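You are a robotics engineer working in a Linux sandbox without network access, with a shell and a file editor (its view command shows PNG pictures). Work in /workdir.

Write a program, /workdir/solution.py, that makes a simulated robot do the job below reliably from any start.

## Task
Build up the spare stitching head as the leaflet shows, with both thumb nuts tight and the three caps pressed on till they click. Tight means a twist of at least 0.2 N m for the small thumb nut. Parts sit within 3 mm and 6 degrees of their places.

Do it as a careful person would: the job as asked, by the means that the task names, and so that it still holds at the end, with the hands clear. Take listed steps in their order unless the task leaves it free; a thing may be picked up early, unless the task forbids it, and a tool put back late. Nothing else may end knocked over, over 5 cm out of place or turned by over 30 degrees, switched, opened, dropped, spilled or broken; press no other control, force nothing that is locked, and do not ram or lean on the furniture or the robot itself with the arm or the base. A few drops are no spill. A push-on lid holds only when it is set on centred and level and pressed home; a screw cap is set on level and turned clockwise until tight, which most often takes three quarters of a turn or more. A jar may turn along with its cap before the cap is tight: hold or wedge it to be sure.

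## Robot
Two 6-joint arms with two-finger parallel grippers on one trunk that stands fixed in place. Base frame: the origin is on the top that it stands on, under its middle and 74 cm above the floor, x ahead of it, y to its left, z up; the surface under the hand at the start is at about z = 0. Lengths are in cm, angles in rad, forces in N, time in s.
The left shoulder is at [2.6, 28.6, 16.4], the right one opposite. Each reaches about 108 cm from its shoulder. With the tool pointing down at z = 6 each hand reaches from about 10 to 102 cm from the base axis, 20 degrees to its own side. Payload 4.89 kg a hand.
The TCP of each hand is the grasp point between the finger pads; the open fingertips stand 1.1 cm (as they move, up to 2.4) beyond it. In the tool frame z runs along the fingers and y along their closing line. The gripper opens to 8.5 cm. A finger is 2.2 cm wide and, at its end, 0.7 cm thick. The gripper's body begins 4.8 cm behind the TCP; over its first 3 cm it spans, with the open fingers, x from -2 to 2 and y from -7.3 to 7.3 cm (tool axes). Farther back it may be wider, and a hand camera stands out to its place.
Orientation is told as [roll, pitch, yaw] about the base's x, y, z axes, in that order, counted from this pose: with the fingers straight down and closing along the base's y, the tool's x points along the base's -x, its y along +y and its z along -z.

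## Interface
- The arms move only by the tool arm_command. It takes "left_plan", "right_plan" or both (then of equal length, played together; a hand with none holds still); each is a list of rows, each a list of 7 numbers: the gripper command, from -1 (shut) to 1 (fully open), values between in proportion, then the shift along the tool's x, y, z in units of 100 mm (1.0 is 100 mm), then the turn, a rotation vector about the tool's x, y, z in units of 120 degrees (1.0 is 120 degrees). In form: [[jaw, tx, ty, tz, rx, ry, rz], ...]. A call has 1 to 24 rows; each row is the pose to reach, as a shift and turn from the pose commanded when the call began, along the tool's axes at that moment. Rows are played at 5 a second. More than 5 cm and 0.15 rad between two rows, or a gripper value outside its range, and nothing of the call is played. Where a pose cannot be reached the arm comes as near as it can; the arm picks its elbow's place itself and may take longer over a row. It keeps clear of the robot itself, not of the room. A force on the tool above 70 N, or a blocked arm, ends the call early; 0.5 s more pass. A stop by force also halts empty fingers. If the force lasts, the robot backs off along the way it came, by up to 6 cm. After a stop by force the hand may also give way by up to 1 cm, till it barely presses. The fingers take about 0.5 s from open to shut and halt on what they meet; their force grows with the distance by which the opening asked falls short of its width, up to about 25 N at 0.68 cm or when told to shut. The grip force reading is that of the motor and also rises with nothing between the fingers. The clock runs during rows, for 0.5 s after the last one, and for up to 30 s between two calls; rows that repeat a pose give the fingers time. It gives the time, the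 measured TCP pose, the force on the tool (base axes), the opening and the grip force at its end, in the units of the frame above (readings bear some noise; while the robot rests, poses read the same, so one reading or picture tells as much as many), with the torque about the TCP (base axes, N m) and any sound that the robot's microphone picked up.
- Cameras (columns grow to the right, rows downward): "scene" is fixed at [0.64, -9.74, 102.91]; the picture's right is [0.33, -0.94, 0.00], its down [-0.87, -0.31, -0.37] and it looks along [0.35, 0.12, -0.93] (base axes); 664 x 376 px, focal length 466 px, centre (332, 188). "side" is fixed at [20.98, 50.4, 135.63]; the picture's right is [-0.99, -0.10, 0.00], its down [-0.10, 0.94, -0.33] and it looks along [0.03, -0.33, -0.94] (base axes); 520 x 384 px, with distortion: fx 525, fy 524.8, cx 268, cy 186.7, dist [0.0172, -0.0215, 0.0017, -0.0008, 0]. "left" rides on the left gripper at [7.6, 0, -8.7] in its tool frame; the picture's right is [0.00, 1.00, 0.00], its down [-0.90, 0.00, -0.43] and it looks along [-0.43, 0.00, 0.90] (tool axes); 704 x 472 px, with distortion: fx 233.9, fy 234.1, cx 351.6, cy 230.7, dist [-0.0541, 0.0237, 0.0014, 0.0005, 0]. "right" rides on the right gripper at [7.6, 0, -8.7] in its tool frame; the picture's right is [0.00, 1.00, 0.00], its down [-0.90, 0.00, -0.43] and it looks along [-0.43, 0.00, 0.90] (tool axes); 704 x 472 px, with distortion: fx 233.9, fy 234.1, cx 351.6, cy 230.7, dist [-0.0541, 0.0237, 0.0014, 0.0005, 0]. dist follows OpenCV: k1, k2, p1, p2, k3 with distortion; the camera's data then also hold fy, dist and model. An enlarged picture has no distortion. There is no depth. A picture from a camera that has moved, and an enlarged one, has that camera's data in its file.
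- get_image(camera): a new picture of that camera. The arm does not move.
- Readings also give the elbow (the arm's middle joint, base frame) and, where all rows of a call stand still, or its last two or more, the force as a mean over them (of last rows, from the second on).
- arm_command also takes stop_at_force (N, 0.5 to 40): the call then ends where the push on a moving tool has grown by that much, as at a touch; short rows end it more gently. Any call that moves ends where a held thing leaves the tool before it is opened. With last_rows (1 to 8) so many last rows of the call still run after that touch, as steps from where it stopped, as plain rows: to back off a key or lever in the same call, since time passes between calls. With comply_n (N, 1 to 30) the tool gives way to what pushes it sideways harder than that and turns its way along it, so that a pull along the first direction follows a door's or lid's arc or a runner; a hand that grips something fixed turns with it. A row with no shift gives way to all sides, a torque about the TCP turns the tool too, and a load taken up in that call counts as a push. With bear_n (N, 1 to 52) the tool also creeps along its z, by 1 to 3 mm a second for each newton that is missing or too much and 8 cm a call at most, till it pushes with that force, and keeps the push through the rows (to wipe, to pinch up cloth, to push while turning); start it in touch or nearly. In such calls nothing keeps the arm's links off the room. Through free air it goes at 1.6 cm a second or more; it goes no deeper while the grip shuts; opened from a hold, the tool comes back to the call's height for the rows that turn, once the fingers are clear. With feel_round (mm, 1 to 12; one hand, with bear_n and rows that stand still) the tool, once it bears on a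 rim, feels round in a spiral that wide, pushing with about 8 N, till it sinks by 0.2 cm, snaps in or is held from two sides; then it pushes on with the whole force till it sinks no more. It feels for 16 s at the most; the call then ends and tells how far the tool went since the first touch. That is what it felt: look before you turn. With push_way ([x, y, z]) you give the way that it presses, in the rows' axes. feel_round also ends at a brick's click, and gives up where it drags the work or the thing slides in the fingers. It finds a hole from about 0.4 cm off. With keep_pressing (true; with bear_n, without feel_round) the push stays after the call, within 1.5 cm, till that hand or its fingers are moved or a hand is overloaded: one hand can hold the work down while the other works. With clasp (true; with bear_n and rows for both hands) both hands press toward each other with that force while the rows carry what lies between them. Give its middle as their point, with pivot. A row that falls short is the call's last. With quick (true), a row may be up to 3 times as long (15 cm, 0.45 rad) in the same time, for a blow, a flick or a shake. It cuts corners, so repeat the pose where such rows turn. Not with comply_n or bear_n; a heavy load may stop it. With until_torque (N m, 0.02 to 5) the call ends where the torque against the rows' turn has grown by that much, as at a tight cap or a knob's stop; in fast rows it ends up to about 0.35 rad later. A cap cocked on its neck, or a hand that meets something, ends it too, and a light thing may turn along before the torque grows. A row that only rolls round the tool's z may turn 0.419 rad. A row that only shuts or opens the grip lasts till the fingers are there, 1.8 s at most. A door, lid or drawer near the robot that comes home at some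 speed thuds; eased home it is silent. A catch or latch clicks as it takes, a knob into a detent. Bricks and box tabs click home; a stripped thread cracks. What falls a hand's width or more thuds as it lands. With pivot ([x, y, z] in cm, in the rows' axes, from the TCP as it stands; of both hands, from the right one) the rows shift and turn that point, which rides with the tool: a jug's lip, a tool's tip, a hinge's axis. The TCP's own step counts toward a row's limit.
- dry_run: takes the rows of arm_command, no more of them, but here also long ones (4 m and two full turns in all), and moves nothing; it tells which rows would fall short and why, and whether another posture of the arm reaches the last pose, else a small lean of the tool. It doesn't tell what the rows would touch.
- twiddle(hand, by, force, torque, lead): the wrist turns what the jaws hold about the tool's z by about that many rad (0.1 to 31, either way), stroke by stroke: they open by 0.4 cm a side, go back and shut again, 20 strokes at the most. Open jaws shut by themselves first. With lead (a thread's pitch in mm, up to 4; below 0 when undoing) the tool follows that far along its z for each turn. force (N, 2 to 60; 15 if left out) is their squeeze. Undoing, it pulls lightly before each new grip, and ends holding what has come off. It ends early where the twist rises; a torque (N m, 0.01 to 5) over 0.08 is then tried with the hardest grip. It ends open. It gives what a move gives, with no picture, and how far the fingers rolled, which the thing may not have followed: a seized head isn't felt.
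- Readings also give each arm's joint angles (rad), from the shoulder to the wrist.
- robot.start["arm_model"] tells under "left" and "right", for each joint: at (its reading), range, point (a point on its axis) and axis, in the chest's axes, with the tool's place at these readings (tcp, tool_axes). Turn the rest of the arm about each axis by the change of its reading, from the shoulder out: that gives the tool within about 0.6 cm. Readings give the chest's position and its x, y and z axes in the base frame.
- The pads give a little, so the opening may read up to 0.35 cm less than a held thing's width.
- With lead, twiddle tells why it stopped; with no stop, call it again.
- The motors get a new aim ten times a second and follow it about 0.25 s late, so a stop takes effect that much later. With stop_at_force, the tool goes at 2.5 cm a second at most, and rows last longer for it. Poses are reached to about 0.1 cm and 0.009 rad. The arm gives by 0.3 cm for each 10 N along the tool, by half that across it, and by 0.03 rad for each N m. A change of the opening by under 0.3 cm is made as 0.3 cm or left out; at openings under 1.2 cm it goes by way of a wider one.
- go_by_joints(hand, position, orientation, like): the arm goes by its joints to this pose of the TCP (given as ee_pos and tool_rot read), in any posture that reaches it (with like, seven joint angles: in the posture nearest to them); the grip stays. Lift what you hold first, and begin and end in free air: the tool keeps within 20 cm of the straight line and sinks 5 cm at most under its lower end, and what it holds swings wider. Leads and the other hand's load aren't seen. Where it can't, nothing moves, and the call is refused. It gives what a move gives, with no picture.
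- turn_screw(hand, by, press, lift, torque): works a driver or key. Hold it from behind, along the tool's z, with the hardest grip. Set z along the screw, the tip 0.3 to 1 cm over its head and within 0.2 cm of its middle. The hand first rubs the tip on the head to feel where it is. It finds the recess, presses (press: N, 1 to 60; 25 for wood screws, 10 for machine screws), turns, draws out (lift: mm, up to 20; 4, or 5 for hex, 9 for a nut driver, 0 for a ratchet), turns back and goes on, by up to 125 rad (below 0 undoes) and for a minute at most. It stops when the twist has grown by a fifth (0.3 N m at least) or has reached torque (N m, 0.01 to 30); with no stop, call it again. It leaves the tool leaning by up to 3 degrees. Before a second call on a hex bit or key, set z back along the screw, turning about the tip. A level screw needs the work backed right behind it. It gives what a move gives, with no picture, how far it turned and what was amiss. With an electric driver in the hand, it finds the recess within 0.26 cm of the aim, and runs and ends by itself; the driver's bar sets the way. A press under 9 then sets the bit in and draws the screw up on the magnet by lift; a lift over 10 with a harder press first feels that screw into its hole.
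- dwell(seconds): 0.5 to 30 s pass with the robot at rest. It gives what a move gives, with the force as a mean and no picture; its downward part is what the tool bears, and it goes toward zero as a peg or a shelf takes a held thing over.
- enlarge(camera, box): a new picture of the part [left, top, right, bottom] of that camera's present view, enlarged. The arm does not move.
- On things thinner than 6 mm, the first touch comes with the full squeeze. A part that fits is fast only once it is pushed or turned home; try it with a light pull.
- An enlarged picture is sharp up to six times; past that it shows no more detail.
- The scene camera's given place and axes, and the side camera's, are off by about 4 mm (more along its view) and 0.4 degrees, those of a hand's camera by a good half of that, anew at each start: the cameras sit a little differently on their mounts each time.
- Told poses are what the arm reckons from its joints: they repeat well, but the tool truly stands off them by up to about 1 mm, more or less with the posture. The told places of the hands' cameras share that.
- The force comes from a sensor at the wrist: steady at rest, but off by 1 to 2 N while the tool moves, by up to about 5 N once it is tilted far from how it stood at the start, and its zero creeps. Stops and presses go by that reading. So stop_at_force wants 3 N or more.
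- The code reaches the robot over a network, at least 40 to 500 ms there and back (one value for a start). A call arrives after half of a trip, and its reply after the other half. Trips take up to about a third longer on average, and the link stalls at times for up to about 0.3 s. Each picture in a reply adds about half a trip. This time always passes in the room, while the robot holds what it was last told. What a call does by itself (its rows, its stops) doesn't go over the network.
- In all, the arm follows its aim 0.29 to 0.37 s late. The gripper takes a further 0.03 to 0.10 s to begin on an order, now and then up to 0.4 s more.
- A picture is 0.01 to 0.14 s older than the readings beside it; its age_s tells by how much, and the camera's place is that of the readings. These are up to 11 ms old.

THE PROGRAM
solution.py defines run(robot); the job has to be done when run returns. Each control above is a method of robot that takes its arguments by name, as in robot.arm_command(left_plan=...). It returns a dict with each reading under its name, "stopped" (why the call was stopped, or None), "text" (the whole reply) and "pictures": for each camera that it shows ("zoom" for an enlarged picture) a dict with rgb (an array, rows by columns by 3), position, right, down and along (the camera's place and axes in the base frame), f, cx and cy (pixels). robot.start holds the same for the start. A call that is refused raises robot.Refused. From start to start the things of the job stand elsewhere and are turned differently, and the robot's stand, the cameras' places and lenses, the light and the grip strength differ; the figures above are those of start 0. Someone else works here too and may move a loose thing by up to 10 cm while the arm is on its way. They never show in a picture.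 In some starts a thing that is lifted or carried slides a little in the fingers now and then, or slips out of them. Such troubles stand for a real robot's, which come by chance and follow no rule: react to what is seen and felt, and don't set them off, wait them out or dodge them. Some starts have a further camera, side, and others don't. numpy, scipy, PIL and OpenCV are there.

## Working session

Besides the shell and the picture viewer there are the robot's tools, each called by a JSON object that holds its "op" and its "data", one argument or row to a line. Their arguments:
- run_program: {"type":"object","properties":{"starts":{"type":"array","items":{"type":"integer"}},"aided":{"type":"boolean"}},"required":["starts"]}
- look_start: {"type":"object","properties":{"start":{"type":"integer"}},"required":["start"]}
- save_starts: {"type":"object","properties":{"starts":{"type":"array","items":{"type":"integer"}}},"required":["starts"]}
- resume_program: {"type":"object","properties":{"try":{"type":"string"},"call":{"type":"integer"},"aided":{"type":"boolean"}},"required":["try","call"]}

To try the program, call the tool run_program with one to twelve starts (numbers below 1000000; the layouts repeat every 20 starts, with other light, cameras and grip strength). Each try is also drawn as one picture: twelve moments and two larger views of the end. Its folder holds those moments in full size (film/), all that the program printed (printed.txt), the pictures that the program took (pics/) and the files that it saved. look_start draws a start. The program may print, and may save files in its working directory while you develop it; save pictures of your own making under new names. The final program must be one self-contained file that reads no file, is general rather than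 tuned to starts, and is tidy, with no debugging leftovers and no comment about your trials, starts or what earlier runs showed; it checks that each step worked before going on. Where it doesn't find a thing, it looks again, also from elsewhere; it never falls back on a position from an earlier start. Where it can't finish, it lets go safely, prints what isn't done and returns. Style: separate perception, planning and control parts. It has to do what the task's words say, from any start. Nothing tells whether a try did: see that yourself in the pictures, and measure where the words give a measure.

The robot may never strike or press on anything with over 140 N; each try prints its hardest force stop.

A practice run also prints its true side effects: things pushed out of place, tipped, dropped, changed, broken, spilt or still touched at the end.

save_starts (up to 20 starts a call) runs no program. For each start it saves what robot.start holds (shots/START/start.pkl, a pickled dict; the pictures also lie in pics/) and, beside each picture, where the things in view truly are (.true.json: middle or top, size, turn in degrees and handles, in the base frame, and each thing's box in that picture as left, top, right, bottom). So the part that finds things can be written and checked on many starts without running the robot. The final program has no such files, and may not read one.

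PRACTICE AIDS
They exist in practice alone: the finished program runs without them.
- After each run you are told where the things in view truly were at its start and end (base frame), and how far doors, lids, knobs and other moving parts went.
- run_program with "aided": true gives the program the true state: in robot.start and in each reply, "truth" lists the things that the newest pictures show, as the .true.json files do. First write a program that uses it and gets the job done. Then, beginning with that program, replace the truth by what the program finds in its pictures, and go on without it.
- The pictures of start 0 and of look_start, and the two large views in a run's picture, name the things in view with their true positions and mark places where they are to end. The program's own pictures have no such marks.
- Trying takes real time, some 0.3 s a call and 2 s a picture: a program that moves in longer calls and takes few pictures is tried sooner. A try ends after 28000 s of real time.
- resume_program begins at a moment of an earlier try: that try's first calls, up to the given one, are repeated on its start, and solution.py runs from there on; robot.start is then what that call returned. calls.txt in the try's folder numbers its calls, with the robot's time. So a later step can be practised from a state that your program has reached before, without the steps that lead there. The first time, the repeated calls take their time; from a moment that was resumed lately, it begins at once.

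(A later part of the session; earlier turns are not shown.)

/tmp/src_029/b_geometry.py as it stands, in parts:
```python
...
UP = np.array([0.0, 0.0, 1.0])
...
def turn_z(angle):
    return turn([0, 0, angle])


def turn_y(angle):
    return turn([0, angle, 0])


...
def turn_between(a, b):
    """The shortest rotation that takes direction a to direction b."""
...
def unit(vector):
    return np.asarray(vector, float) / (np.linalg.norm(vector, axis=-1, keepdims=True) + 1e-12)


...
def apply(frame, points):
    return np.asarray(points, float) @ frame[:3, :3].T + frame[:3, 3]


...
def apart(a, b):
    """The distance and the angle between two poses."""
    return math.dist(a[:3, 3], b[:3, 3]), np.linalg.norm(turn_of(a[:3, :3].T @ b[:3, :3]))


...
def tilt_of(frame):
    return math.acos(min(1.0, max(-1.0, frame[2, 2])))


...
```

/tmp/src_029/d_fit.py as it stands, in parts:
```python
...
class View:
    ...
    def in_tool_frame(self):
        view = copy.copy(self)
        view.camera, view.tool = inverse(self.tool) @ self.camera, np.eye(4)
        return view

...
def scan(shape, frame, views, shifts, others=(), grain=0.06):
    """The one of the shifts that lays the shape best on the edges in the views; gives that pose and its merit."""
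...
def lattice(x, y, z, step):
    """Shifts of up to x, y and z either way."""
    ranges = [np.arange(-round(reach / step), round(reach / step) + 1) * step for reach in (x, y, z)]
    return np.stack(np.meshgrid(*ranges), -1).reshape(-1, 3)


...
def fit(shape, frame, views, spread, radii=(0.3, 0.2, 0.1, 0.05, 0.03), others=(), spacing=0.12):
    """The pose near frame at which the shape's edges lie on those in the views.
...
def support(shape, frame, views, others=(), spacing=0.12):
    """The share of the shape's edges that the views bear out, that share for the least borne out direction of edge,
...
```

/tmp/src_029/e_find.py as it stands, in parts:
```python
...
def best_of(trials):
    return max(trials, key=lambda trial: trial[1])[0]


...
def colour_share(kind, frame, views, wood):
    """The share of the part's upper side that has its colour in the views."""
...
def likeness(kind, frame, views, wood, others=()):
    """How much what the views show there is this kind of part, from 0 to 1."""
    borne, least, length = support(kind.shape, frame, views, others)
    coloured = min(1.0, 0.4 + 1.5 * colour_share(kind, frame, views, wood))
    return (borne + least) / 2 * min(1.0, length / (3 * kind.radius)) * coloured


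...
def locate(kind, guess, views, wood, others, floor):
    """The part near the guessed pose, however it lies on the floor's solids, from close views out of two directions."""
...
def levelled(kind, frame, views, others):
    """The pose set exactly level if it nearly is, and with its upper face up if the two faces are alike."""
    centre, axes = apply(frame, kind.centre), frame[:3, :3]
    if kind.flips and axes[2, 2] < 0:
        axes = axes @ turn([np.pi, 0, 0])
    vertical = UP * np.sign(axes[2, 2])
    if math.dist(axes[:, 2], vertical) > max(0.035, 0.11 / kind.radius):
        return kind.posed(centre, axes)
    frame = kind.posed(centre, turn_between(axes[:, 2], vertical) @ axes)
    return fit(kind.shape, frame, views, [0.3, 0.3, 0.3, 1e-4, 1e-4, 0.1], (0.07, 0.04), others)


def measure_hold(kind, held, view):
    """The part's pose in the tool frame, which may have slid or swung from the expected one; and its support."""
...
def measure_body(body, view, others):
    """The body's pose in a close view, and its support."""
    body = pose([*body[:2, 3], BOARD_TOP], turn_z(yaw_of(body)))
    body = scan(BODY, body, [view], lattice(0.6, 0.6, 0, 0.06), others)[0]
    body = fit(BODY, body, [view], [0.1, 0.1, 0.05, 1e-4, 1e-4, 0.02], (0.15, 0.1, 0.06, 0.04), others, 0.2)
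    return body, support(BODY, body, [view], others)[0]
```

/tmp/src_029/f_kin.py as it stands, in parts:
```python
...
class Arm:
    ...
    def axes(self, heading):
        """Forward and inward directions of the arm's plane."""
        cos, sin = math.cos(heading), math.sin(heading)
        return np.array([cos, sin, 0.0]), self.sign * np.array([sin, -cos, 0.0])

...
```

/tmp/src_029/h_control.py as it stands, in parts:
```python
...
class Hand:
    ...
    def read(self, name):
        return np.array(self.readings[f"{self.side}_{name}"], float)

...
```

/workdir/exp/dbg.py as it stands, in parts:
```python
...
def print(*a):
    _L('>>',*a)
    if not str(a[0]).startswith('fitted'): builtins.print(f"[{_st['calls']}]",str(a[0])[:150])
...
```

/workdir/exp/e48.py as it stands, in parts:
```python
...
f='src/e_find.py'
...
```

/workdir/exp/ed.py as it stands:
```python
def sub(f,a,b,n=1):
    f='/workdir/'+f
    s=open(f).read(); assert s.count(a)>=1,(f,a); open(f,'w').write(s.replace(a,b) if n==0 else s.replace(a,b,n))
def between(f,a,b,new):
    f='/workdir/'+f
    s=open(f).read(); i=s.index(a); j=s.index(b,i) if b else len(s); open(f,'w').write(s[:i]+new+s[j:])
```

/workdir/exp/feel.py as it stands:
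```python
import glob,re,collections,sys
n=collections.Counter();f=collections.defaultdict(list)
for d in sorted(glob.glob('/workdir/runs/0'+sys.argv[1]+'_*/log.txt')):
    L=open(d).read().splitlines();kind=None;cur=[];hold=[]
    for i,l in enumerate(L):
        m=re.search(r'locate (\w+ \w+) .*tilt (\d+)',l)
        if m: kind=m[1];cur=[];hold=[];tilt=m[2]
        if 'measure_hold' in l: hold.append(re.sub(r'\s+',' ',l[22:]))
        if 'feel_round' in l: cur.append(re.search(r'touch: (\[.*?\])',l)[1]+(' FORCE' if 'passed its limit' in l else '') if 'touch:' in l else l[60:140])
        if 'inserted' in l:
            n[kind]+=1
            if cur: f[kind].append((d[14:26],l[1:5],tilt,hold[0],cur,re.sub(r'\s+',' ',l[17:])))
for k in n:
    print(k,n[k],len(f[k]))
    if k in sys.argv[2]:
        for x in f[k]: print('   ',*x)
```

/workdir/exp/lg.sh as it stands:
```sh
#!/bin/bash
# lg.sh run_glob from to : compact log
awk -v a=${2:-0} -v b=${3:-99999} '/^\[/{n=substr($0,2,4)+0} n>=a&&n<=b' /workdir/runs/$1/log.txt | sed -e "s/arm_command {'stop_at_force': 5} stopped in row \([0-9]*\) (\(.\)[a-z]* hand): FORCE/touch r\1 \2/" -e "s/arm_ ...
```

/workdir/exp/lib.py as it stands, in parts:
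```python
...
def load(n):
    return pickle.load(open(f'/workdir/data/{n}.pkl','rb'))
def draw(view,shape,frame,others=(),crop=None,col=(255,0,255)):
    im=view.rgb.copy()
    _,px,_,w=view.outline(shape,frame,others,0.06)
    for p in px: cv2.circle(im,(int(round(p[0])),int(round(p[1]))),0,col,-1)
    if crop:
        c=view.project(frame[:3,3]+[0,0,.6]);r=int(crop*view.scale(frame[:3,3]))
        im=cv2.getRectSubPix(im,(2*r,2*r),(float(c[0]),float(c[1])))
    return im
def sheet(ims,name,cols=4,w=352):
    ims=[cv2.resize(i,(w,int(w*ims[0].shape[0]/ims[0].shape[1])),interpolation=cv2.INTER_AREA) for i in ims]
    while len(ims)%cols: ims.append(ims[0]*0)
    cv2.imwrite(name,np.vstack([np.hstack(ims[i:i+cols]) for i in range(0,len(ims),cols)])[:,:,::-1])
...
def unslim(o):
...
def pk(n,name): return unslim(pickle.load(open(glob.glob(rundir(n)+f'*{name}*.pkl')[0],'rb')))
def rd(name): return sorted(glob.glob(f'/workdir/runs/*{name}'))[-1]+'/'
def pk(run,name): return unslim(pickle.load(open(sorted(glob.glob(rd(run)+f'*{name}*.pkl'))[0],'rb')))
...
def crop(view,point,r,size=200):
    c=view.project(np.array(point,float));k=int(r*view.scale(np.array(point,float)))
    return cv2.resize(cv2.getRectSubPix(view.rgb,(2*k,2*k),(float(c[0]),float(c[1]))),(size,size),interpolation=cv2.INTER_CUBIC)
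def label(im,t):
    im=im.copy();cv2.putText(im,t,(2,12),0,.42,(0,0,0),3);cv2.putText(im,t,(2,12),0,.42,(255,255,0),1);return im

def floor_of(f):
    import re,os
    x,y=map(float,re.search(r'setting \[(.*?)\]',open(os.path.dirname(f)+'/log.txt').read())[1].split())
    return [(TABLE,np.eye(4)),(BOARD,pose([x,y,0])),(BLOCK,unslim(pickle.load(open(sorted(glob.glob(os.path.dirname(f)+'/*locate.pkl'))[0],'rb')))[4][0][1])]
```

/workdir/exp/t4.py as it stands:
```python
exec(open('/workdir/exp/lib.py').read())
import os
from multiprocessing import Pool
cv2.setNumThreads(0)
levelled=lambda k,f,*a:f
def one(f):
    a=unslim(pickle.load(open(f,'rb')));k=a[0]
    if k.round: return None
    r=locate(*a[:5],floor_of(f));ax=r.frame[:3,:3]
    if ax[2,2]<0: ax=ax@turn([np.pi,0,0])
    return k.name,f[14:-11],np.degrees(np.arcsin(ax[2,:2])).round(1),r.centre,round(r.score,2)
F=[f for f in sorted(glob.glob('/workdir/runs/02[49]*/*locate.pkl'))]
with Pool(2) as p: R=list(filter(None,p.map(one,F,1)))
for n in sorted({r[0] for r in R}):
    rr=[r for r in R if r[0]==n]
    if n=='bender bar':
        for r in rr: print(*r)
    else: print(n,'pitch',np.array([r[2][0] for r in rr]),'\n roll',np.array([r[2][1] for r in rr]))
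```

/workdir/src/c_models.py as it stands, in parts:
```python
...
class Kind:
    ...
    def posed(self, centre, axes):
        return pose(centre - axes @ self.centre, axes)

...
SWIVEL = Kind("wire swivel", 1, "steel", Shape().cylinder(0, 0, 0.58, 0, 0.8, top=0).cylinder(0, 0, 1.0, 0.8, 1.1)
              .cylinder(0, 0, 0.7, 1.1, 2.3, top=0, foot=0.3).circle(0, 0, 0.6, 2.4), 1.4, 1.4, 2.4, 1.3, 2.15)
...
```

```bash
cd /workdir && python3 exp/feel.py '[12][1489]' 'bender bar' | sed -e 's/_start/_/' -e "s/['\[]//g" -e 's/\]/|/g' -e 's/  */ /g' -e 's/, / /g' | cut -c1-130; for r in "018_start209 150 160" "021_start217 161 170" "024_start310 169 178"; do W=120 exp/lg.sh $r; done
```

```text
bender bar 47 39
 018_202 93 0 -0.12 -0.02 0.04| 0. 0. 0.| 0.86 -0.06 0.04 -0.61|| -0.06 -0.02 -0.13|
 018_204 81 4 -0.01 -0.06 0.05| 0. 0. 0.| 0.9 0.05 -0.03 -0.52|| -0.02 -0.04 -0.11|
 018_205 94 4 -0.19 0. 0.18| 0. 0. 0.| 0.8 0.04 -0.03 -0.4|| -0.05 0.03 -0.22|
 018_206 94 3 -0.2 0.03 0.07| 0. 0. 0.| 0.83 0.06 0.07 -0.32|| -0.01 0.02 0.12|
 018_206 127 4 -0.05 -0.01 -0. | 0. 0. 0.| 0.79 -0.05 -0.02 -0.58| FORCE| 0.06 0. -0.12|
 018_211 93 3 -0.16 -0.03 0.05| 0. 0. 0.| 0.82 0.0 0.01 -0.4|| -0.09 -0. -0.25|
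 018_211 142 3 -0.07 -0.06 0.11| 0. 0. 0.| 0.82 0.02 0.34 -0.65|| -0.11 0.01 -0.16|
 018_213 94 3 -0.02 0.11 0.12| 0. 0. 0.| 0.81 -0.03 0.1 -0.6|| -0.14 -0.02 -0.14|
 018_214 87 8 0.04 0.06 -0.17| 0. 0. 0.| 0.75 -0.03 -0.11 -0.35|| 0.12 -0.03 0.05|
 018_236 88 25 0. 0.06 0.12| 0. 0. 0.| 0.75 -0.13 0.0 -0.59|| 0.01 -0.08 -0.09|
 021_200 87 2 0.02 -0.09 0.12| 0. 0. 0.| 0.72 -0.03 0.0 -0.58|| -0.01 0.03 -0.2 |
 021_203 93 0 -0.1 -0.03 0.04| 0. 0. 0.| 0.79 0.01 0.1 -0.59|| -0.08 0. -0.16|
 021_211 93 3 -0.14 -0.04 0.08| 0. 0. 0.| 0.8 0.03 0.06 -0.35|| -0.18 0.02 -0.25|
 021_212 97 0 0.16 0.04 0.24| -0.01 -3.69 0.06| 0.68 -0.03 -0.07 -0.43|| 0.11 0. -0.21|
 021_215 94 3 -0.11 -0.01 0.07| 0. 0. 0.| 0.75 -0.03 0.1 -0.69|| -0.11 -0.02 -0.2 |
 021_217 94 3 -0.17 -0.02 0.07| 0. 0. 0.| 0.83 -0.07 0.12 -0.66|| -0.14 -0.05 -0.2 |
 021_218 81 3 0.01 -0.01 0.05| 0. 0. 0.| 0.85 0.05 -0.04 -0.54|| 0.02 0.05 -0.14|
 021_219 97 0 0.2 0.07 0.17| 0.01 -3.31 -0.11| 0.72 -0.01 -0.11 -0.58|| 0.08 -0.02 -0.16|
 021_232 94 3 -0.05 0.1 0.18| 0. 0. 0.| 0.77 -0.05 0.15 -0.66|| -0.21 -0.05 -0.38|
 021_235 88 2 0.3 0.07 -0.02| 0. 0. 0.| 0.76 0.02 0.03 -0.3|| -0.07 0.05 -0.05|
 024_300 87 0 0.05 0.04 0.09| 0. 0. 0.| 0.76 -0.09 -0.15 -0.37|| 0.13 -0.05 0.05|
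 024_304 81 3 0.02 -0.07 -0.03| 0. 0. 0.| 0.84 0.06 -0.02 -0.56|| 0.03 -0.03 -0.08|
 024_307 81 0 -0.04 0. -0.01| 0. 0. 0.| 0.83 -0.01 -0.12 -0.47|| 0.13 0.03 -0.08|
 024_310 105 3 -0.1 0.13 0.1 | 0. 0. 0.| 0.89 -0.03 0.07 -0.33|| 0.01 -0.03 -0.11|
 024_311 87 3 -0.01 0.05 0.05| 0. 0. 0.| 0.75 -0.04 -0.09 -0.63|| 0.09 -0.04 -0.19|
 024_313 87 3 -0.02 -0.08 0.09| 0. 0. 0.| 0.84 -0.08 0.05 -0.66|| -0.11 -0.04 -0.17|
 024_314 87 10 0.07 -0.07 0.07| 0. 0. 0.| 0.77 -0.02 -0.04 -0.55|| 0.03 -0.06 -0.15|
 024_315 94 3 -0.16 -0.03 0.13| 0. 0. 0.| 0.83 -0.09 -0.01 -0.53|| -0.03 -0.1 -0.14|
 024_316 142 0 -0.03 -0.01 0.01| 0. 0. 0.| 0.83 -0.06 0.02 -0.41|| 0.02 -0.03 -0.14|
 029_401 87 2 -0.09 0.01 0.03| 0. 0. 0.| 0.74 0.03 -0.02 -0.54|| 0.02 0.07 -0.14|
 029_403 93 0 -0.15 -0.04 0.08| 0. 0. 0.| 0.75 -0.02 -0.03 -0.5|| -0.05 0. -0.21|
 029_405 89 5 0.1 -0.06 0.34| 0. 0. 0.| 0.79 -0.12 0.04 -0.38|| 0.04 -0. -0.18|
 029_406 94 3 0.57 -0.04 0.37| 0.01 -2.96 -0.06| 0.64 -0.01 0.28 -0.41| -0.04 0.11 -0.42|| -0.44 0.05 -0.11|
 029_408 87 2 0.07 -0.05 0.1 | 0. 0. 0.| 0.83 -0.05 0.03 -0.52|| -0.01 -0.09 -0.14|
 029_410 88 2 0. -0.04 0.13| 0. 0. 0.| 0.83 0.06 0.01 -0.39|| 0. 0.02 -0.17|
 029_411 92 3 -0.08 -0.12 -0. | -0.02 -3.54 -0.1 | 0.76 -0.06 0.08 -0.51| FORCE| -0.07 -0.05 0.09|
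 029_412 87 0 0.03 0.11 0.07| 0. 0. 0.| 0.82 0.0 -0.17 -0.59|| 0.12 -0.01 -0.09|
 029_418 81 4 0.05 -0.05 0.12| 0. 0. 0.| 0.8 0.02 -0.07 -0.55|| 0.03 0.07 -0.21|
 029_419 102 0 -0.08 0.06 -0.06| 0. 0. 0.| 0.77 0.02 0.03 -0.31|| 0.09 -0.01 -0.03|
crank arm 45 9
driver bar 45 22
drive link 44 0
wire roller 131 4
feed roller 85 1
roller cap 84 17
crank cap 41 8
face plate 41 2
thumb nut 80 6
wire swivel 37 15
[ 150] measure_hold [-0.01 -0.06 -0.1 ] [0. 3.71 0.17] 0.81
[ 151] measure_body [0. 0.03 0.01] 0.72
[ 155] measure_hold [ 0.01 -0.03 -0.03] [0. 0. 0.] 0.79
[ 156] measure_body [-0.01 -0.01 0.01] 0.74
[ 158] touch r21 l
[ 159] feel [-0.16, 0.03, -0.17] ok
[ 159] inserted [-0.11 -0.12 0.12]
[ 161] measure_hold [-0.06 0.02 -0.05] [0.01 3. 0.05] 0.89
[ 162] measure_body [-0. -0.02 0.03] 0.75
[ 166] measure_hold [ 0. 0.01 -0. ] [0. 0. 0.] 0.9
[ 167] measure_body [-0.02 -0. 0.01] 0.74
[ 169] touch r20 l
[ 170] feel [0.12, -0.08, -0.18] ok
[ 170] inserted [0.05 0.15 0.06]
[ 169] measure_hold [0.11 0.11 0.14] [ 0.01 3.47 -0.23] 0.82
[ 170] measure_body [0.06 0.02 0.01] 0.76
[ 174] measure_hold [ 0.02 -0.01 0.03] [0. 0. 0.] 0.85
[ 175] measure_body [-0.01 0.01 -0. ] 0.78
[ 177] touch r20 l
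[ 178] feel [-0.14, -0.08, -0.26] ok
[ 178] inserted [ 0.08 -0.07 0.03]
```

```bash
cd /workdir && python3 - <<'E'
exec(open('/workdir/exp/ed.py').read())
between('src/e_find.py','def measure_hold(','def measure_body(','''def measure_hold(kind, held, view):
    """The part's pose in the tool frame, which may have slid or swung from the expected one; and its support."""
    view, centre = view.in_tool_frame(), apply(held, kind.centre)
    sight = unit(centre - view.eye)
    shifts = lattice(1.2, 0.1, 0, 0.05) @ np.array([np.cross([0, 1, 0], sight), [0, 1, 0], sight])
    swings = sorted(np.arange(-8, 9) * 0.06, key=abs)
    trials = [scan(kind.shape, kind.posed(centre, turn_y(swing) @ held[:3, :3]), [view], shifts) for swing in swings]
    likeliest = best_of([(frame, merit - 0.15 * abs(swing)) for (frame, merit), swing in zip(trials, swings)])

    def settled(frame, swing):
        slid = 0.03 + math.dist(apply(frame, kind.centre), centre)
        frame = fit(kind.shape, frame, [view], [slid, 0.05, slid, 1e-4, swing, 1e-4], (0.1, 0.07, 0.05, 0.03), (), 0.08)
        return frame, *support(kind.shape, frame, [view])[:2]

    plain, swung = settled(trials[0][0], 1e-4), settled(likeliest, 0.1)
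    clearly_swung = sum(swung[1:]) > sum(plain[1:]) + 0.2 and apart(swung[0], held)[1] * kind.radius > 0.22
    return (swung if clearly_swung else plain)[:2]


''')
E
cat > exp/t9.py <<'E'
exec(open('/workdir/exp/lib.py').read())
from multiprocessing import Pool
cv2.setNumThreads(0)
def one(f):
    k,held,v=unslim(pickle.load(open(f,'rb')));fr,b=measure_hold(k,held,v)
    d=apply(fr,k.centre)-apply(held,k.centre);a=np.degrees(apart(fr,held)[1])
    return f"{f[14:-17]} {k.name} {d} {a:.1f} {b:.2f}" if a>0.3 or b<0.58 or np.linalg.norm(d)>0.33 else None
F=sorted(glob.glob('/workdir/runs/0[12][1489]_*/*measure_hold.pkl'))
with Pool(2) as p: print('\n'.join(filter(None,p.map(one,F,4))))
E
OMP_NUM_THREADS=1 timeout 560 python3 exp/t9.py; OMP_NUM_THREADS=1 timeout 400 python3 exp/t4.py | cut -c1-170
```

```text
018_start206/0157 crank arm [-0.11  0.11  0.3 ] 0.0 0.68
018_start236/0645 face plate [ 0.05 -0.04  0.37] 0.0 0.90
021_start203/0732 thumb nut [-0.12 -0.05 -0.24] 0.0 0.49
021_start212/0083 bender bar [0.35 0.04 0.18] 0.0 0.73
021_start212/0088 bender bar [ 0.05 -0.02 -0.04] 3.6 0.77
021_start217/0161 driver bar [-0.06  0.02 -0.05] 3.0 0.89
021_start219/0083 bender bar [0.35 0.07 0.11] 0.0 0.81
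021_start219/0088 bender bar [ 0.02 -0.02  0.01] 3.7 0.83
024_start310/0096 bender bar [-0.25  0.12 -0.3 ] 0.0 0.63
024_start310/0169 driver bar [0.05 0.12 0.34] 0.0 0.76
029_start405/0084 bender bar [ 0.28 -0.07  0.23] 0.0 0.82
029_start406/0084 bender bar [ 0.28 -0.04  0.33] 0.0 0.70
029_start406/0720 thumb nut [-0.03  0.01  0.38] 0.0 0.93
bender bar 024_start300/0071 [0.  0.4] [44.91 39.76  1.91] 0.92
bender bar 024_start301/0071 [0.1 0.1] [51.13 43.    1.9 ] 0.8
bender bar 024_start304/0065 [-0.1  0.4] [44.66 30.56  1.85] 0.87
bender bar 024_start307/0065 [-0.8 -0.5] [43.97 26.95  1.84] 0.8
bender bar 024_start309/0071 [-6.4 15.8] [54.02 32.19  1.65] 0.79
bender bar 024_start310/0071 [-0.2  0.5] [43.74 39.95  1.89] 0.87
bender bar 024_start311/0071 [-0.  -0.8] [44.61 39.35  1.87] 0.83
bender bar 024_start313/0071 [ 0.4 -0.9] [50.19 43.62  1.91] 0.84
bender bar 024_start314/0071 [-10.    3.4] [53.9  39.98  1.76] 0.73
bender bar 024_start315/0071 [-0.4  0.3] [48.74 38.35  1.95] 0.85
bender bar 024_start316/0071 [ 0.9 22.7] [49.36 36.94  1.34] 0.83
bender bar 024_start316/0114 [-0.1  1.2] [54.95 35.64  0.61] 0.82
bender bar 029_start401/0071 [-0.  -0.1] [51.08 43.05  1.83] 0.63
bender bar 029_start402/0071 [-0.1 -0.4] [52.32 45.31  1.93] 0.83
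bender bar 029_start403/0071 [ 0.  -0.2] [52.21 46.03  1.91] 0.9
bender bar 029_start405/0071 [-0.2 -1.5] [46.78 42.05  1.93] 0.79
bender bar 029_start406/0071 [0.2 1.1] [34.09 39.6   1.98] 0.74
bender bar 029_start408/0071 [ 0.  -0.4] [52.79 40.18  1.9 ] 0.78
bender bar 029_start410/0071 [0.1 0.1] [43.69 40.    1.95] 0.82
bender bar 029_start411/0071 [0.2 0.7] [44.48 39.26  1.96] 0.78
bender bar 029_start412/0071 [-0.   0.4] [51.75 44.53  1.87] 0.79
bender bar 029_start417/0071 [-0.3  0.1] [39.58 44.77  1.9 ] 0.85
bender bar 029_start418/0065 [-0.4  1.1] [44.98 28.78  1.89] 0.78
bender bar 029_start419/0071 [0.1 0.6] [50.34 46.58  1.87] 0.77
crank arm pitch [-0.3 -0.4 -0.4  0.5 -0.1  0.4 -0.4 -0.1 -0.1 -0.   0.3 -0.2  0.2 -0.3 -0.8  0.4 -0.2 -0.   0.2 -0.6  0.6 -0.  -0.4 -0.1 -0.4 -0.1 -0.6 -0.2] 
 roll [-0.6  0.4 -0.4  0.5  0.3  0.1 -0.1  0.2 -0.5  0.3  0.1  0.3 -0.   0.5 -0.2 -0.3  0.6  0.5  0.4  0.   0.3 -0.3 -0.3  0.1 -0.1 -0.8  0.2 -0.3]
drive link pitch [-0.3 -0.5  0.7 -0.6 -0.1 -0.7  0.4  0.3 -0.2 -0.2  0.2 -0.3  0.1 -0.2  0.3  0.4 -0.8  0.2 -0.3  0.1  0.2 -0.6 -0.1 -0.1  0.3 -0.2 -0.2  0.3  0.1  0.1  0
 roll [ 1.   1.8 -0.7  0.8 -1.5  1.7 -1.2  2.4  1.3 -2.8  0.9 -2.2  0.7 -2.4 -0.9  3.6  1.7  1.8 -0.3 -0.5 -1.1  0.1  1.3 -0.6 -2.1 -0.5  1.2  0.1  0.2 -0.8  1.  -0.6 -1.
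driver bar pitch [ 0.3  0.4  0.5  0.8 -0.1  0.7  0.2  0.7  0.9  0.6  0.5  0.3 -0.1  0.5  0.4  0.8  0.5  0.5  0.1  0.5 -0.2  0.2 -0.  -0. ] 
 roll [ 0.1 -0.   0.2 -0.2 -0.3 -0.2 -0.  -0.4 -0.9 -0.2  0.3 -0.7 -0.2 -0.2  0.5 -1.4 -0.2 -0.1 -0.  -0.2 -0.4 -0.8  0.2 -1.5]
face plate pitch [-0.5  5.9 -0.2  0.1  0.2  0.3  0.2  0.1 -0.3  0.1 -0.1  0.1  0.   0.3  0.4 -0.4  0.3 -0.3  0.2 -0.1 -0.2] 
 roll [ 1.1  3.4  1.1 -0.  -1.3 -1.3  0.9  1.   1.  -1.1  1.   1.2  1.2 -1.  -1.1  1.  -0.9  0.8 -0.8  1.2  1.2]
```

```bash
cd /workdir && python3 - <<'E'
exec(open('/workdir/exp/ed.py').read())
sub('src/e_find.py','''        return frame, *support(kind.shape, frame, [view])[:2]

    plain, swung = settled(trials[0][0], 1e-4), settled(likeliest, 0.1)
    clearly_swung = sum(swung[1:]) > sum(plain[1:]) + 0.2 and apart(swung[0], held)[1] * kind.radius > 0.22
    return (swung if clearly_swung else plain)[:2]
''','''        swung = apart(frame, held)[1] * kind.radius > 0.22
        return frame, sum(support(kind.shape, frame, [view])[:2]) - (0.2 if swung else swing * 10)

    frame = best_of([settled(held, 1e-4), settled(trials[0][0], 1e-4), settled(likeliest, 0.1)])
    return frame, support(kind.shape, frame, [view])[0]
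''')
between('src/e_find.py','    def settled(frame, swing):','def measure_body(','''    def settled(frame, swing=1e-4):
        slid = 0.03 + math.dist(apply(frame, kind.centre), centre)
        frame = fit(kind.shape, frame, [view], [slid, 0.05, slid, 1e-4, swing, 1e-4], (0.1, 0.07, 0.05, 0.03), (), 0.08)
        return frame, sum(support(kind.shape, frame, [view])[:2])

    trials, (swung, merit) = [settled(held), settled(trials[0][0])], settled(likeliest, 0.1)
    if apart(swung, held)[1] * kind.radius > 0.22:
        trials.append((swung, merit - 0.2))
    frame = best_of(trials)
    return frame, support(kind.shape, frame, [view])[0]


''')
sub('src/e_find.py','''    vertical = UP * np.sign(axes[2, 2])
    if math.dist(axes[:, 2], vertical) > max(0.035, 0.11 / kind.radius):
        return kind.posed(centre, axes)
    frame = kind.posed(centre, turn_between(axes[:, 2], vertical) @ axes)
    return fit(kind.shape, frame, views, [0.3, 0.3, 0.3, 1e-4, 1e-4, 0.1], (0.07, 0.04), others)
''','''    level = turn_between(axes[:, 2], UP * np.sign(axes[2, 2])) @ axes
    if np.abs((kind.skin - kind.centre) @ (level - axes)[2]).max() > max(0.11, 0.035 * kind.radius):
        return kind.posed(centre, axes)
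    return fit(kind.shape, kind.posed(centre, level), views, [0.3, 0.3, 0.3, 1e-4, 1e-4, 0.1], (0.07, 0.04), others)
''')
E
cat > exp/t5.py <<'E'
exec(open('/workdir/exp/lib.py').read())
ims=[]
for run,c in (('021_start217','0161'),('024_start310','0169'),('018_start209','0150')):
    k,held,v=pk(run,c+'_measure_hold')
    fr,b=measure_hold(k,held,v);vt=v.in_tool_frame();print(apply(fr,k.centre)-apply(held,k.centre),apart(fr,held),b)
    vt.rgb=(255*(v.rgb/255.)**0.7).astype(np.uint8)
    ims+=[draw(vt,k.shape,held),draw(vt,k.shape,fr)]
sheet([i[:,252:452] for i in ims],'/workdir/v/t5.png',6,270)
E
OMP_NUM_THREADS=1 python3 exp/t5.py
```

```text
[-0.06  0.02 -0.05] (0.059211514901354276, np.float64(0.05261908365149946)) 0.8935870167292534
[0.05 0.12 0.34] (0.3677432641706041, np.float64(4.565828060030133e-06)) 0.755766524795024
[-0.06 -0.08  0.09] (0.13507234210506097, np.float64(2.0788779554860414e-06)) 0.6789334294293731
```

View /workdir/v/t5.png

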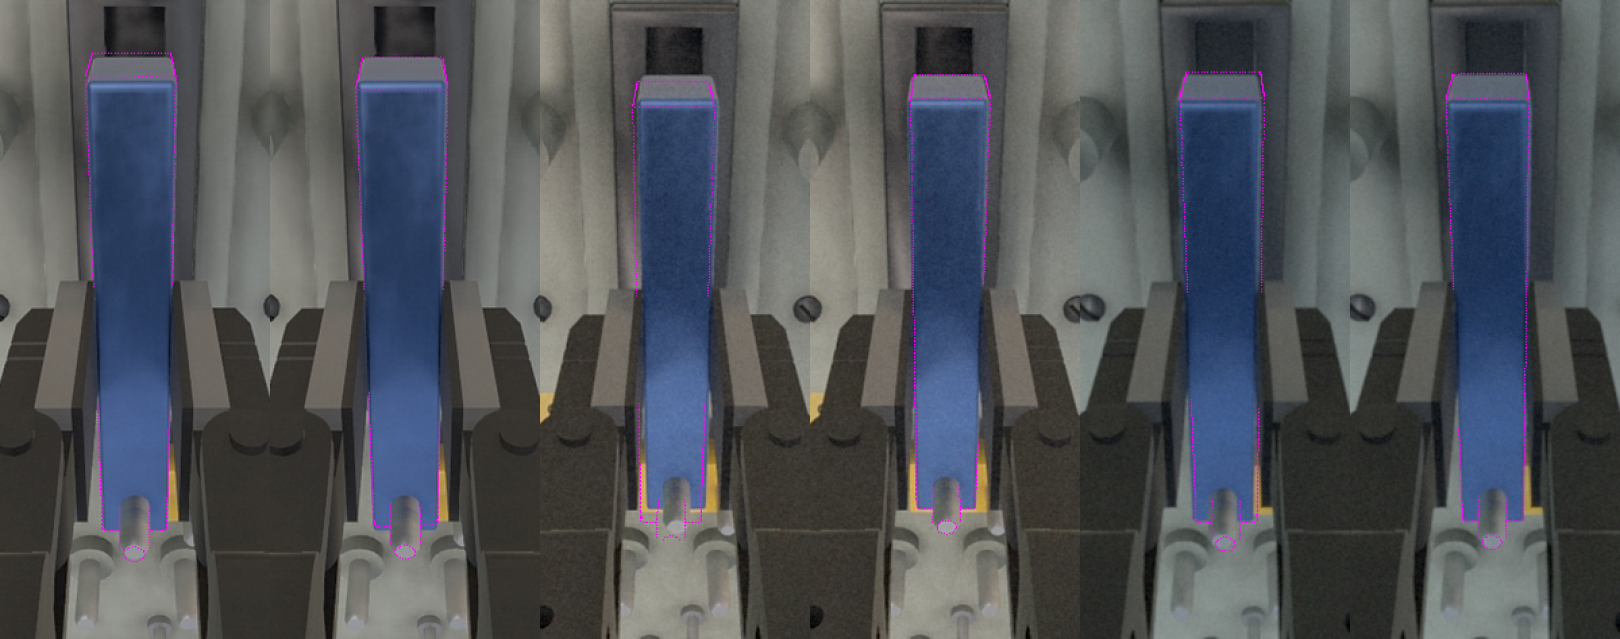

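```bash
cd /workdir && python3 - <<'E'
exec(open('/workdir/exp/ed.py').read())
sub('src/e_find.py','if apart(swung, held)[1] * kind.radius > 0.22:','if apart(swung, held)[1] > max(0.08, 0.22 / kind.radius):')
E
OMP_NUM_THREADS=1 timeout 560 python3 exp/t9.py; W=200 exp/lg.sh 029_start401 690 840 | grep -v '^\[.*dry' | cut -c1-200
cat > exp/t11.py <<'E'
exec(open('/workdir/exp/lib.py').read())
ims=[]
for c in ('0724','0747','0778','0832'):
    f=glob.glob(rd('029_start401')+c+'_locate.pkl')[0]
    a=unslim(pickle.load(open(f,'rb')));r=locate(*a[:5],floor_of(f));print(c,apply(a[1],a[0].centre),r.centre,np.degrees(tilt_of(r.frame)),r.score)
    for v in a[2]:
        w=copy.copy(v);w.rgb=draw(v,a[0].shape,r.frame)
        p=r.centre if c=='0724' else [44.1,-5.4,2.1]
        ims+=[label(crop(v,p,2.2,400),c),crop(w,p,2.2,400)]
sheet(ims,'/workdir/v/t11.png',4,360)
E
OMP_NUM_THREADS=1 python3 exp/t11.py
```

```text
018_start206/0157 crank arm [-0.11  0.11  0.3 ] 0.0 0.68
018_start214/0083 bender bar [ 0.01  0.04 -0.02] 0.0 0.56
018_start236/0645 face plate [ 0.05 -0.04  0.37] 0.0 0.90
021_start212/0083 bender bar [0.35 0.04 0.18] 0.0 0.73
021_start219/0083 bender bar [0.35 0.07 0.11] 0.0 0.81
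024_start310/0096 bender bar [-0.25  0.12 -0.3 ] 0.0 0.63
024_start310/0169 driver bar [0.05 0.12 0.34] 0.0 0.76
029_start405/0084 bender bar [ 0.28 -0.07  0.23] 0.0 0.82
029_start406/0084 bender bar [ 0.28 -0.04  0.33] 0.0 0.70
029_start406/0720 thumb nut [-0.03  0.01  0.38] 0.0 0.93
[ 693] arm_command {} stopped in row 6 (left hand): the held thing left the tool
[ 693] >> the left hand did not get there: stopped in row 6 (left hand): the held thing left the tool; the commanded pose is now the measured one; looking again
[ 716] setting [37.02 13.02] [31.94 13.05 1.21] 0.89
[ 716] survey body [31.94 13.05 1.21] -90 leaf [(array([54.74, 15.44]), array([-21.39, 20.46]))] 
swivel's holder 46.5,14.1 0.77 t20; wire swivel 50.7,29.3 0.45 t179
[ 724] locate wire swivel [50.55 30.03 2.16] moved [-0.13 0.73 -0.14] tilt 102 score 0.62
[ 732] picked right gap 2.8 cost -1.58 lean 17 op 1.41 F 32.9 held [-0.95 -0. 2.16]
[ 737] touch r3 r
[ 739] put down [43.41 -6.13] [ 0.06 -1. -0. ]
[ 747] locate wire swivel [44.22 -5.66 2.31] moved [-0.18 -0.17 0.11] tilt 93 score 0.33
[ 747] >> the wire swivel is not where it was seen; looking again
[ 770] setting [37.12 13.02] [32.17 13.08 1.2 ] 0.77
[ 770] survey body [32.17 13.08 1.2 ] -90 leaf [(array([54.91, 0.79]), array([-7.04, 35.26]))] 
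swivel's holder 46.7,14.3 0.72 t20; wire swivel 44.7,-5.1 0.58 t179
[ 778] locate wire swivel [43.74 -6.15 2.34] moved [-0.96 -1.09 0.04] tilt 180 score 0.21
[ 778] >> the wire swivel is not where it was seen; looking again
[ 801] setting [37.04 13.03] [31.96 13.02 1.2 ] 0.86
[ 801] survey body [31.96 13.02 1.2 ] -90 leaf [(array([54.91, 0.79]), array([-7.04, 35.26]))] 
swivel's holder 46.5,14.3 0.75 t23
[ 801] >> no wire swivel was found; looking again
[ 824] setting [37.12 13.02] [32.15 13.14 1.2 ] 0.78
[ 824] survey body [32.15 13.14 1.2 ] -90 leaf [(array([55.08, 22.78]), array([-18.53, 13.12]))] 
swivel's holder 46.5,13.9 0.77 t23; wire swivel 44.7,-5.1 0.44 t179
[ 832] locate wire swivel [43.77 -6.13 2.49] moved [-0.88 -1.01 0.19] tilt 0 score 0.16
[ 832] >> the wire swivel is not where it was seen; looking again
0724 [50.68 29.3   2.3 ] [50.55 30.03  2.16] 102.2631662578066 0.6224024202773581
0747 [44.4 -5.5  2.2] [44.22 -5.66  2.31] 93.2867042121432 0.3318550501539989
0778 [44.7  -5.06  2.3 ] [43.75 -6.15  2.32] 172.06165672957627 0.21348331327853984
0832 [44.65 -5.12  2.3 ] [43.77 -6.13  2.49] 3.818191820832846e-06 0.16428669039100563
```

View /workdir/v/t11.png

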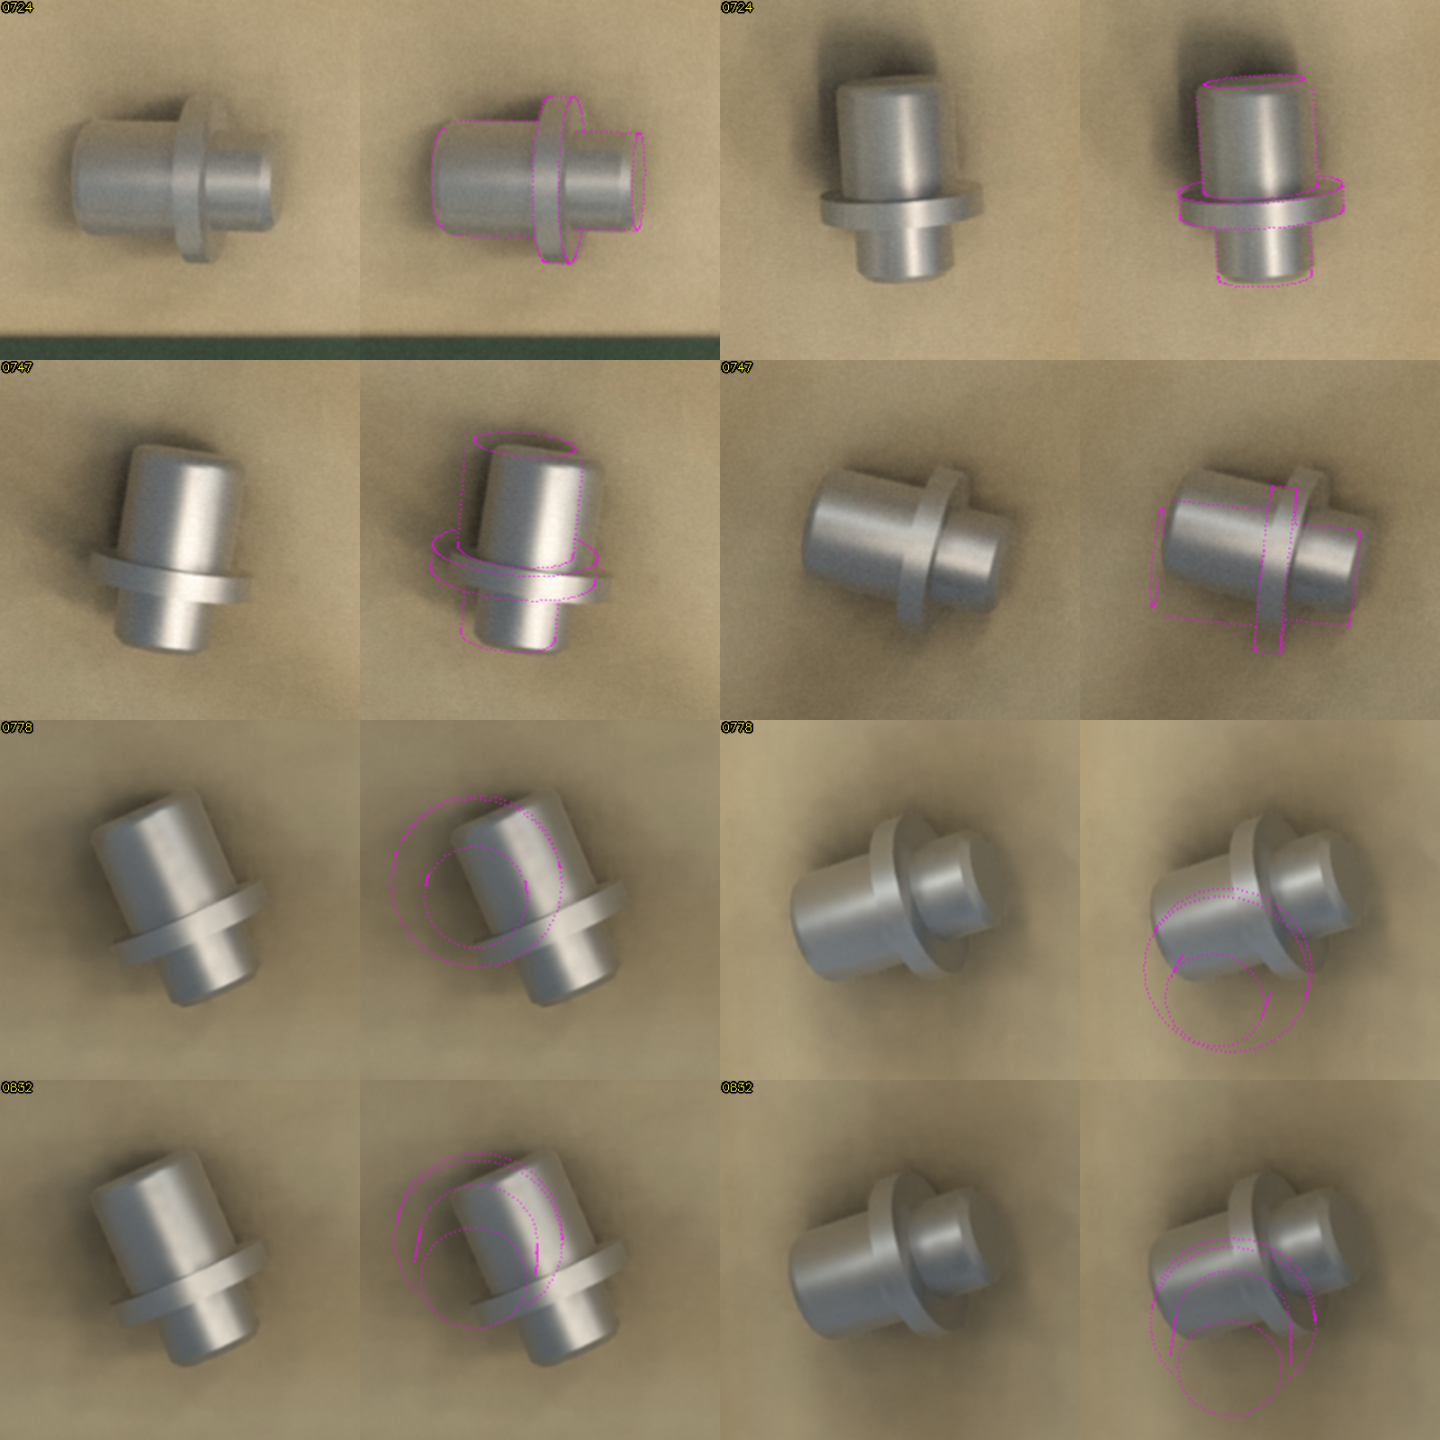

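```bash
cd /workdir && cat > exp/t12.py <<'E'
exec(open('/workdir/exp/lib.py').read())
k=SWIVEL
for c in ('0747','0778','0832'):
    f=glob.glob(rd('029_start401')+c+'_locate.pkl')[0]
    a=unslim(pickle.load(open(f,'rb')));views=a[2]
    res=[]
    for tilt in (1.57,1.82):
      for way in np.arange(32)*np.pi/16:
        fr,m=scan(k.shape,k.posed(np.array([44.1,-5.4,2.1]),turn_z(way)@turn_y(tilt)),views,lattice(.9,.9,.6,.1),(),0.07)
        res.append((m,tilt,np.degrees(way),fr))
    for m,t,w,fr in sorted(res,key=lambda r:-r[0])[:4]:
        g=fit(k.shape,fr,views,[.5,.5,.5,.3,.3,.3],(0.2, 0.15, 0.1, 0.07, 0.05, 0.03))
        print(c,round(m,2),t,w,apply(fr,k.centre),apply(g,k.centre),round(np.degrees(tilt_of(g))),np.array(support(k.shape,g,views)),round(colour_share(k,g,views,a[3]),2),round(likeness(k,g,views,a[3]),2))
E
OMP_NUM_THREADS=1 python3 exp/t12.py
```

```text
0747 0.28 1.82 202.5 [44.3 -5.6  2.4] [44.33 -5.63  2.22] 102 [ 0.42  0.34 22.2 ] 0.79 0.38
0747 0.26 1.57 202.5 [44.2 -5.7  2.3] [44.25 -5.68  2.19] 96 [ 0.44  0.34 22.67] 0.76 0.39
0747 0.25 1.82 112.5 [44.1 -5.7  1.7] [44.09 -5.7   1.68] 108 [ 0.34  0.32 22.18] 0.74 0.33
0747 0.23 1.57 123.74999999999999 [43.9 -5.6  2.1] [43.89 -5.58  2.02] 84 [ 0.3   0.23 24.19] 0.69 0.26
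0778 0.33 1.82 202.5 [44.1 -5.4  2.3] [44.1  -5.4   2.19] 102 [ 0.59  0.57 22.07] 0.94 0.58
0778 0.24 1.57 202.5 [44.  -5.7  2.4] [44.1  -5.66  2.2 ] 96 [ 0.33  0.24 22.53] 0.78 0.29
0778 0.23 1.57 112.5 [43.8 -6.2  2.5] [43.8  -6.16  2.34] 82 [ 0.28  0.23 24.57] 0.45 0.26
0778 0.21 1.82 213.75 [44.3 -5.7  2.1] [44.21 -5.66  2.16] 102 [ 0.34  0.26 22.27] 0.74 0.3
0832 0.32 1.82 202.5 [44.1 -5.4  2.2] [44.09 -5.39  2.18] 102 [ 0.63  0.59 22.02] 0.94 0.61
0832 0.24 1.57 202.5 [43.9 -5.4  2.3] [44.09 -5.39  2.18] 102 [ 0.62  0.59 22.02] 0.94 0.61
0832 0.24 1.57 112.5 [43.8 -6.3  2.7] [43.83 -6.33  2.51] 96 [ 0.27  0.22 23.85] 0.29 0.21
0832 0.23 1.82 213.75 [44.2 -5.5  2.1] [44.09 -5.39  2.18] 102 [ 0.62  0.59 22.1 ] 0.91 0.61
```

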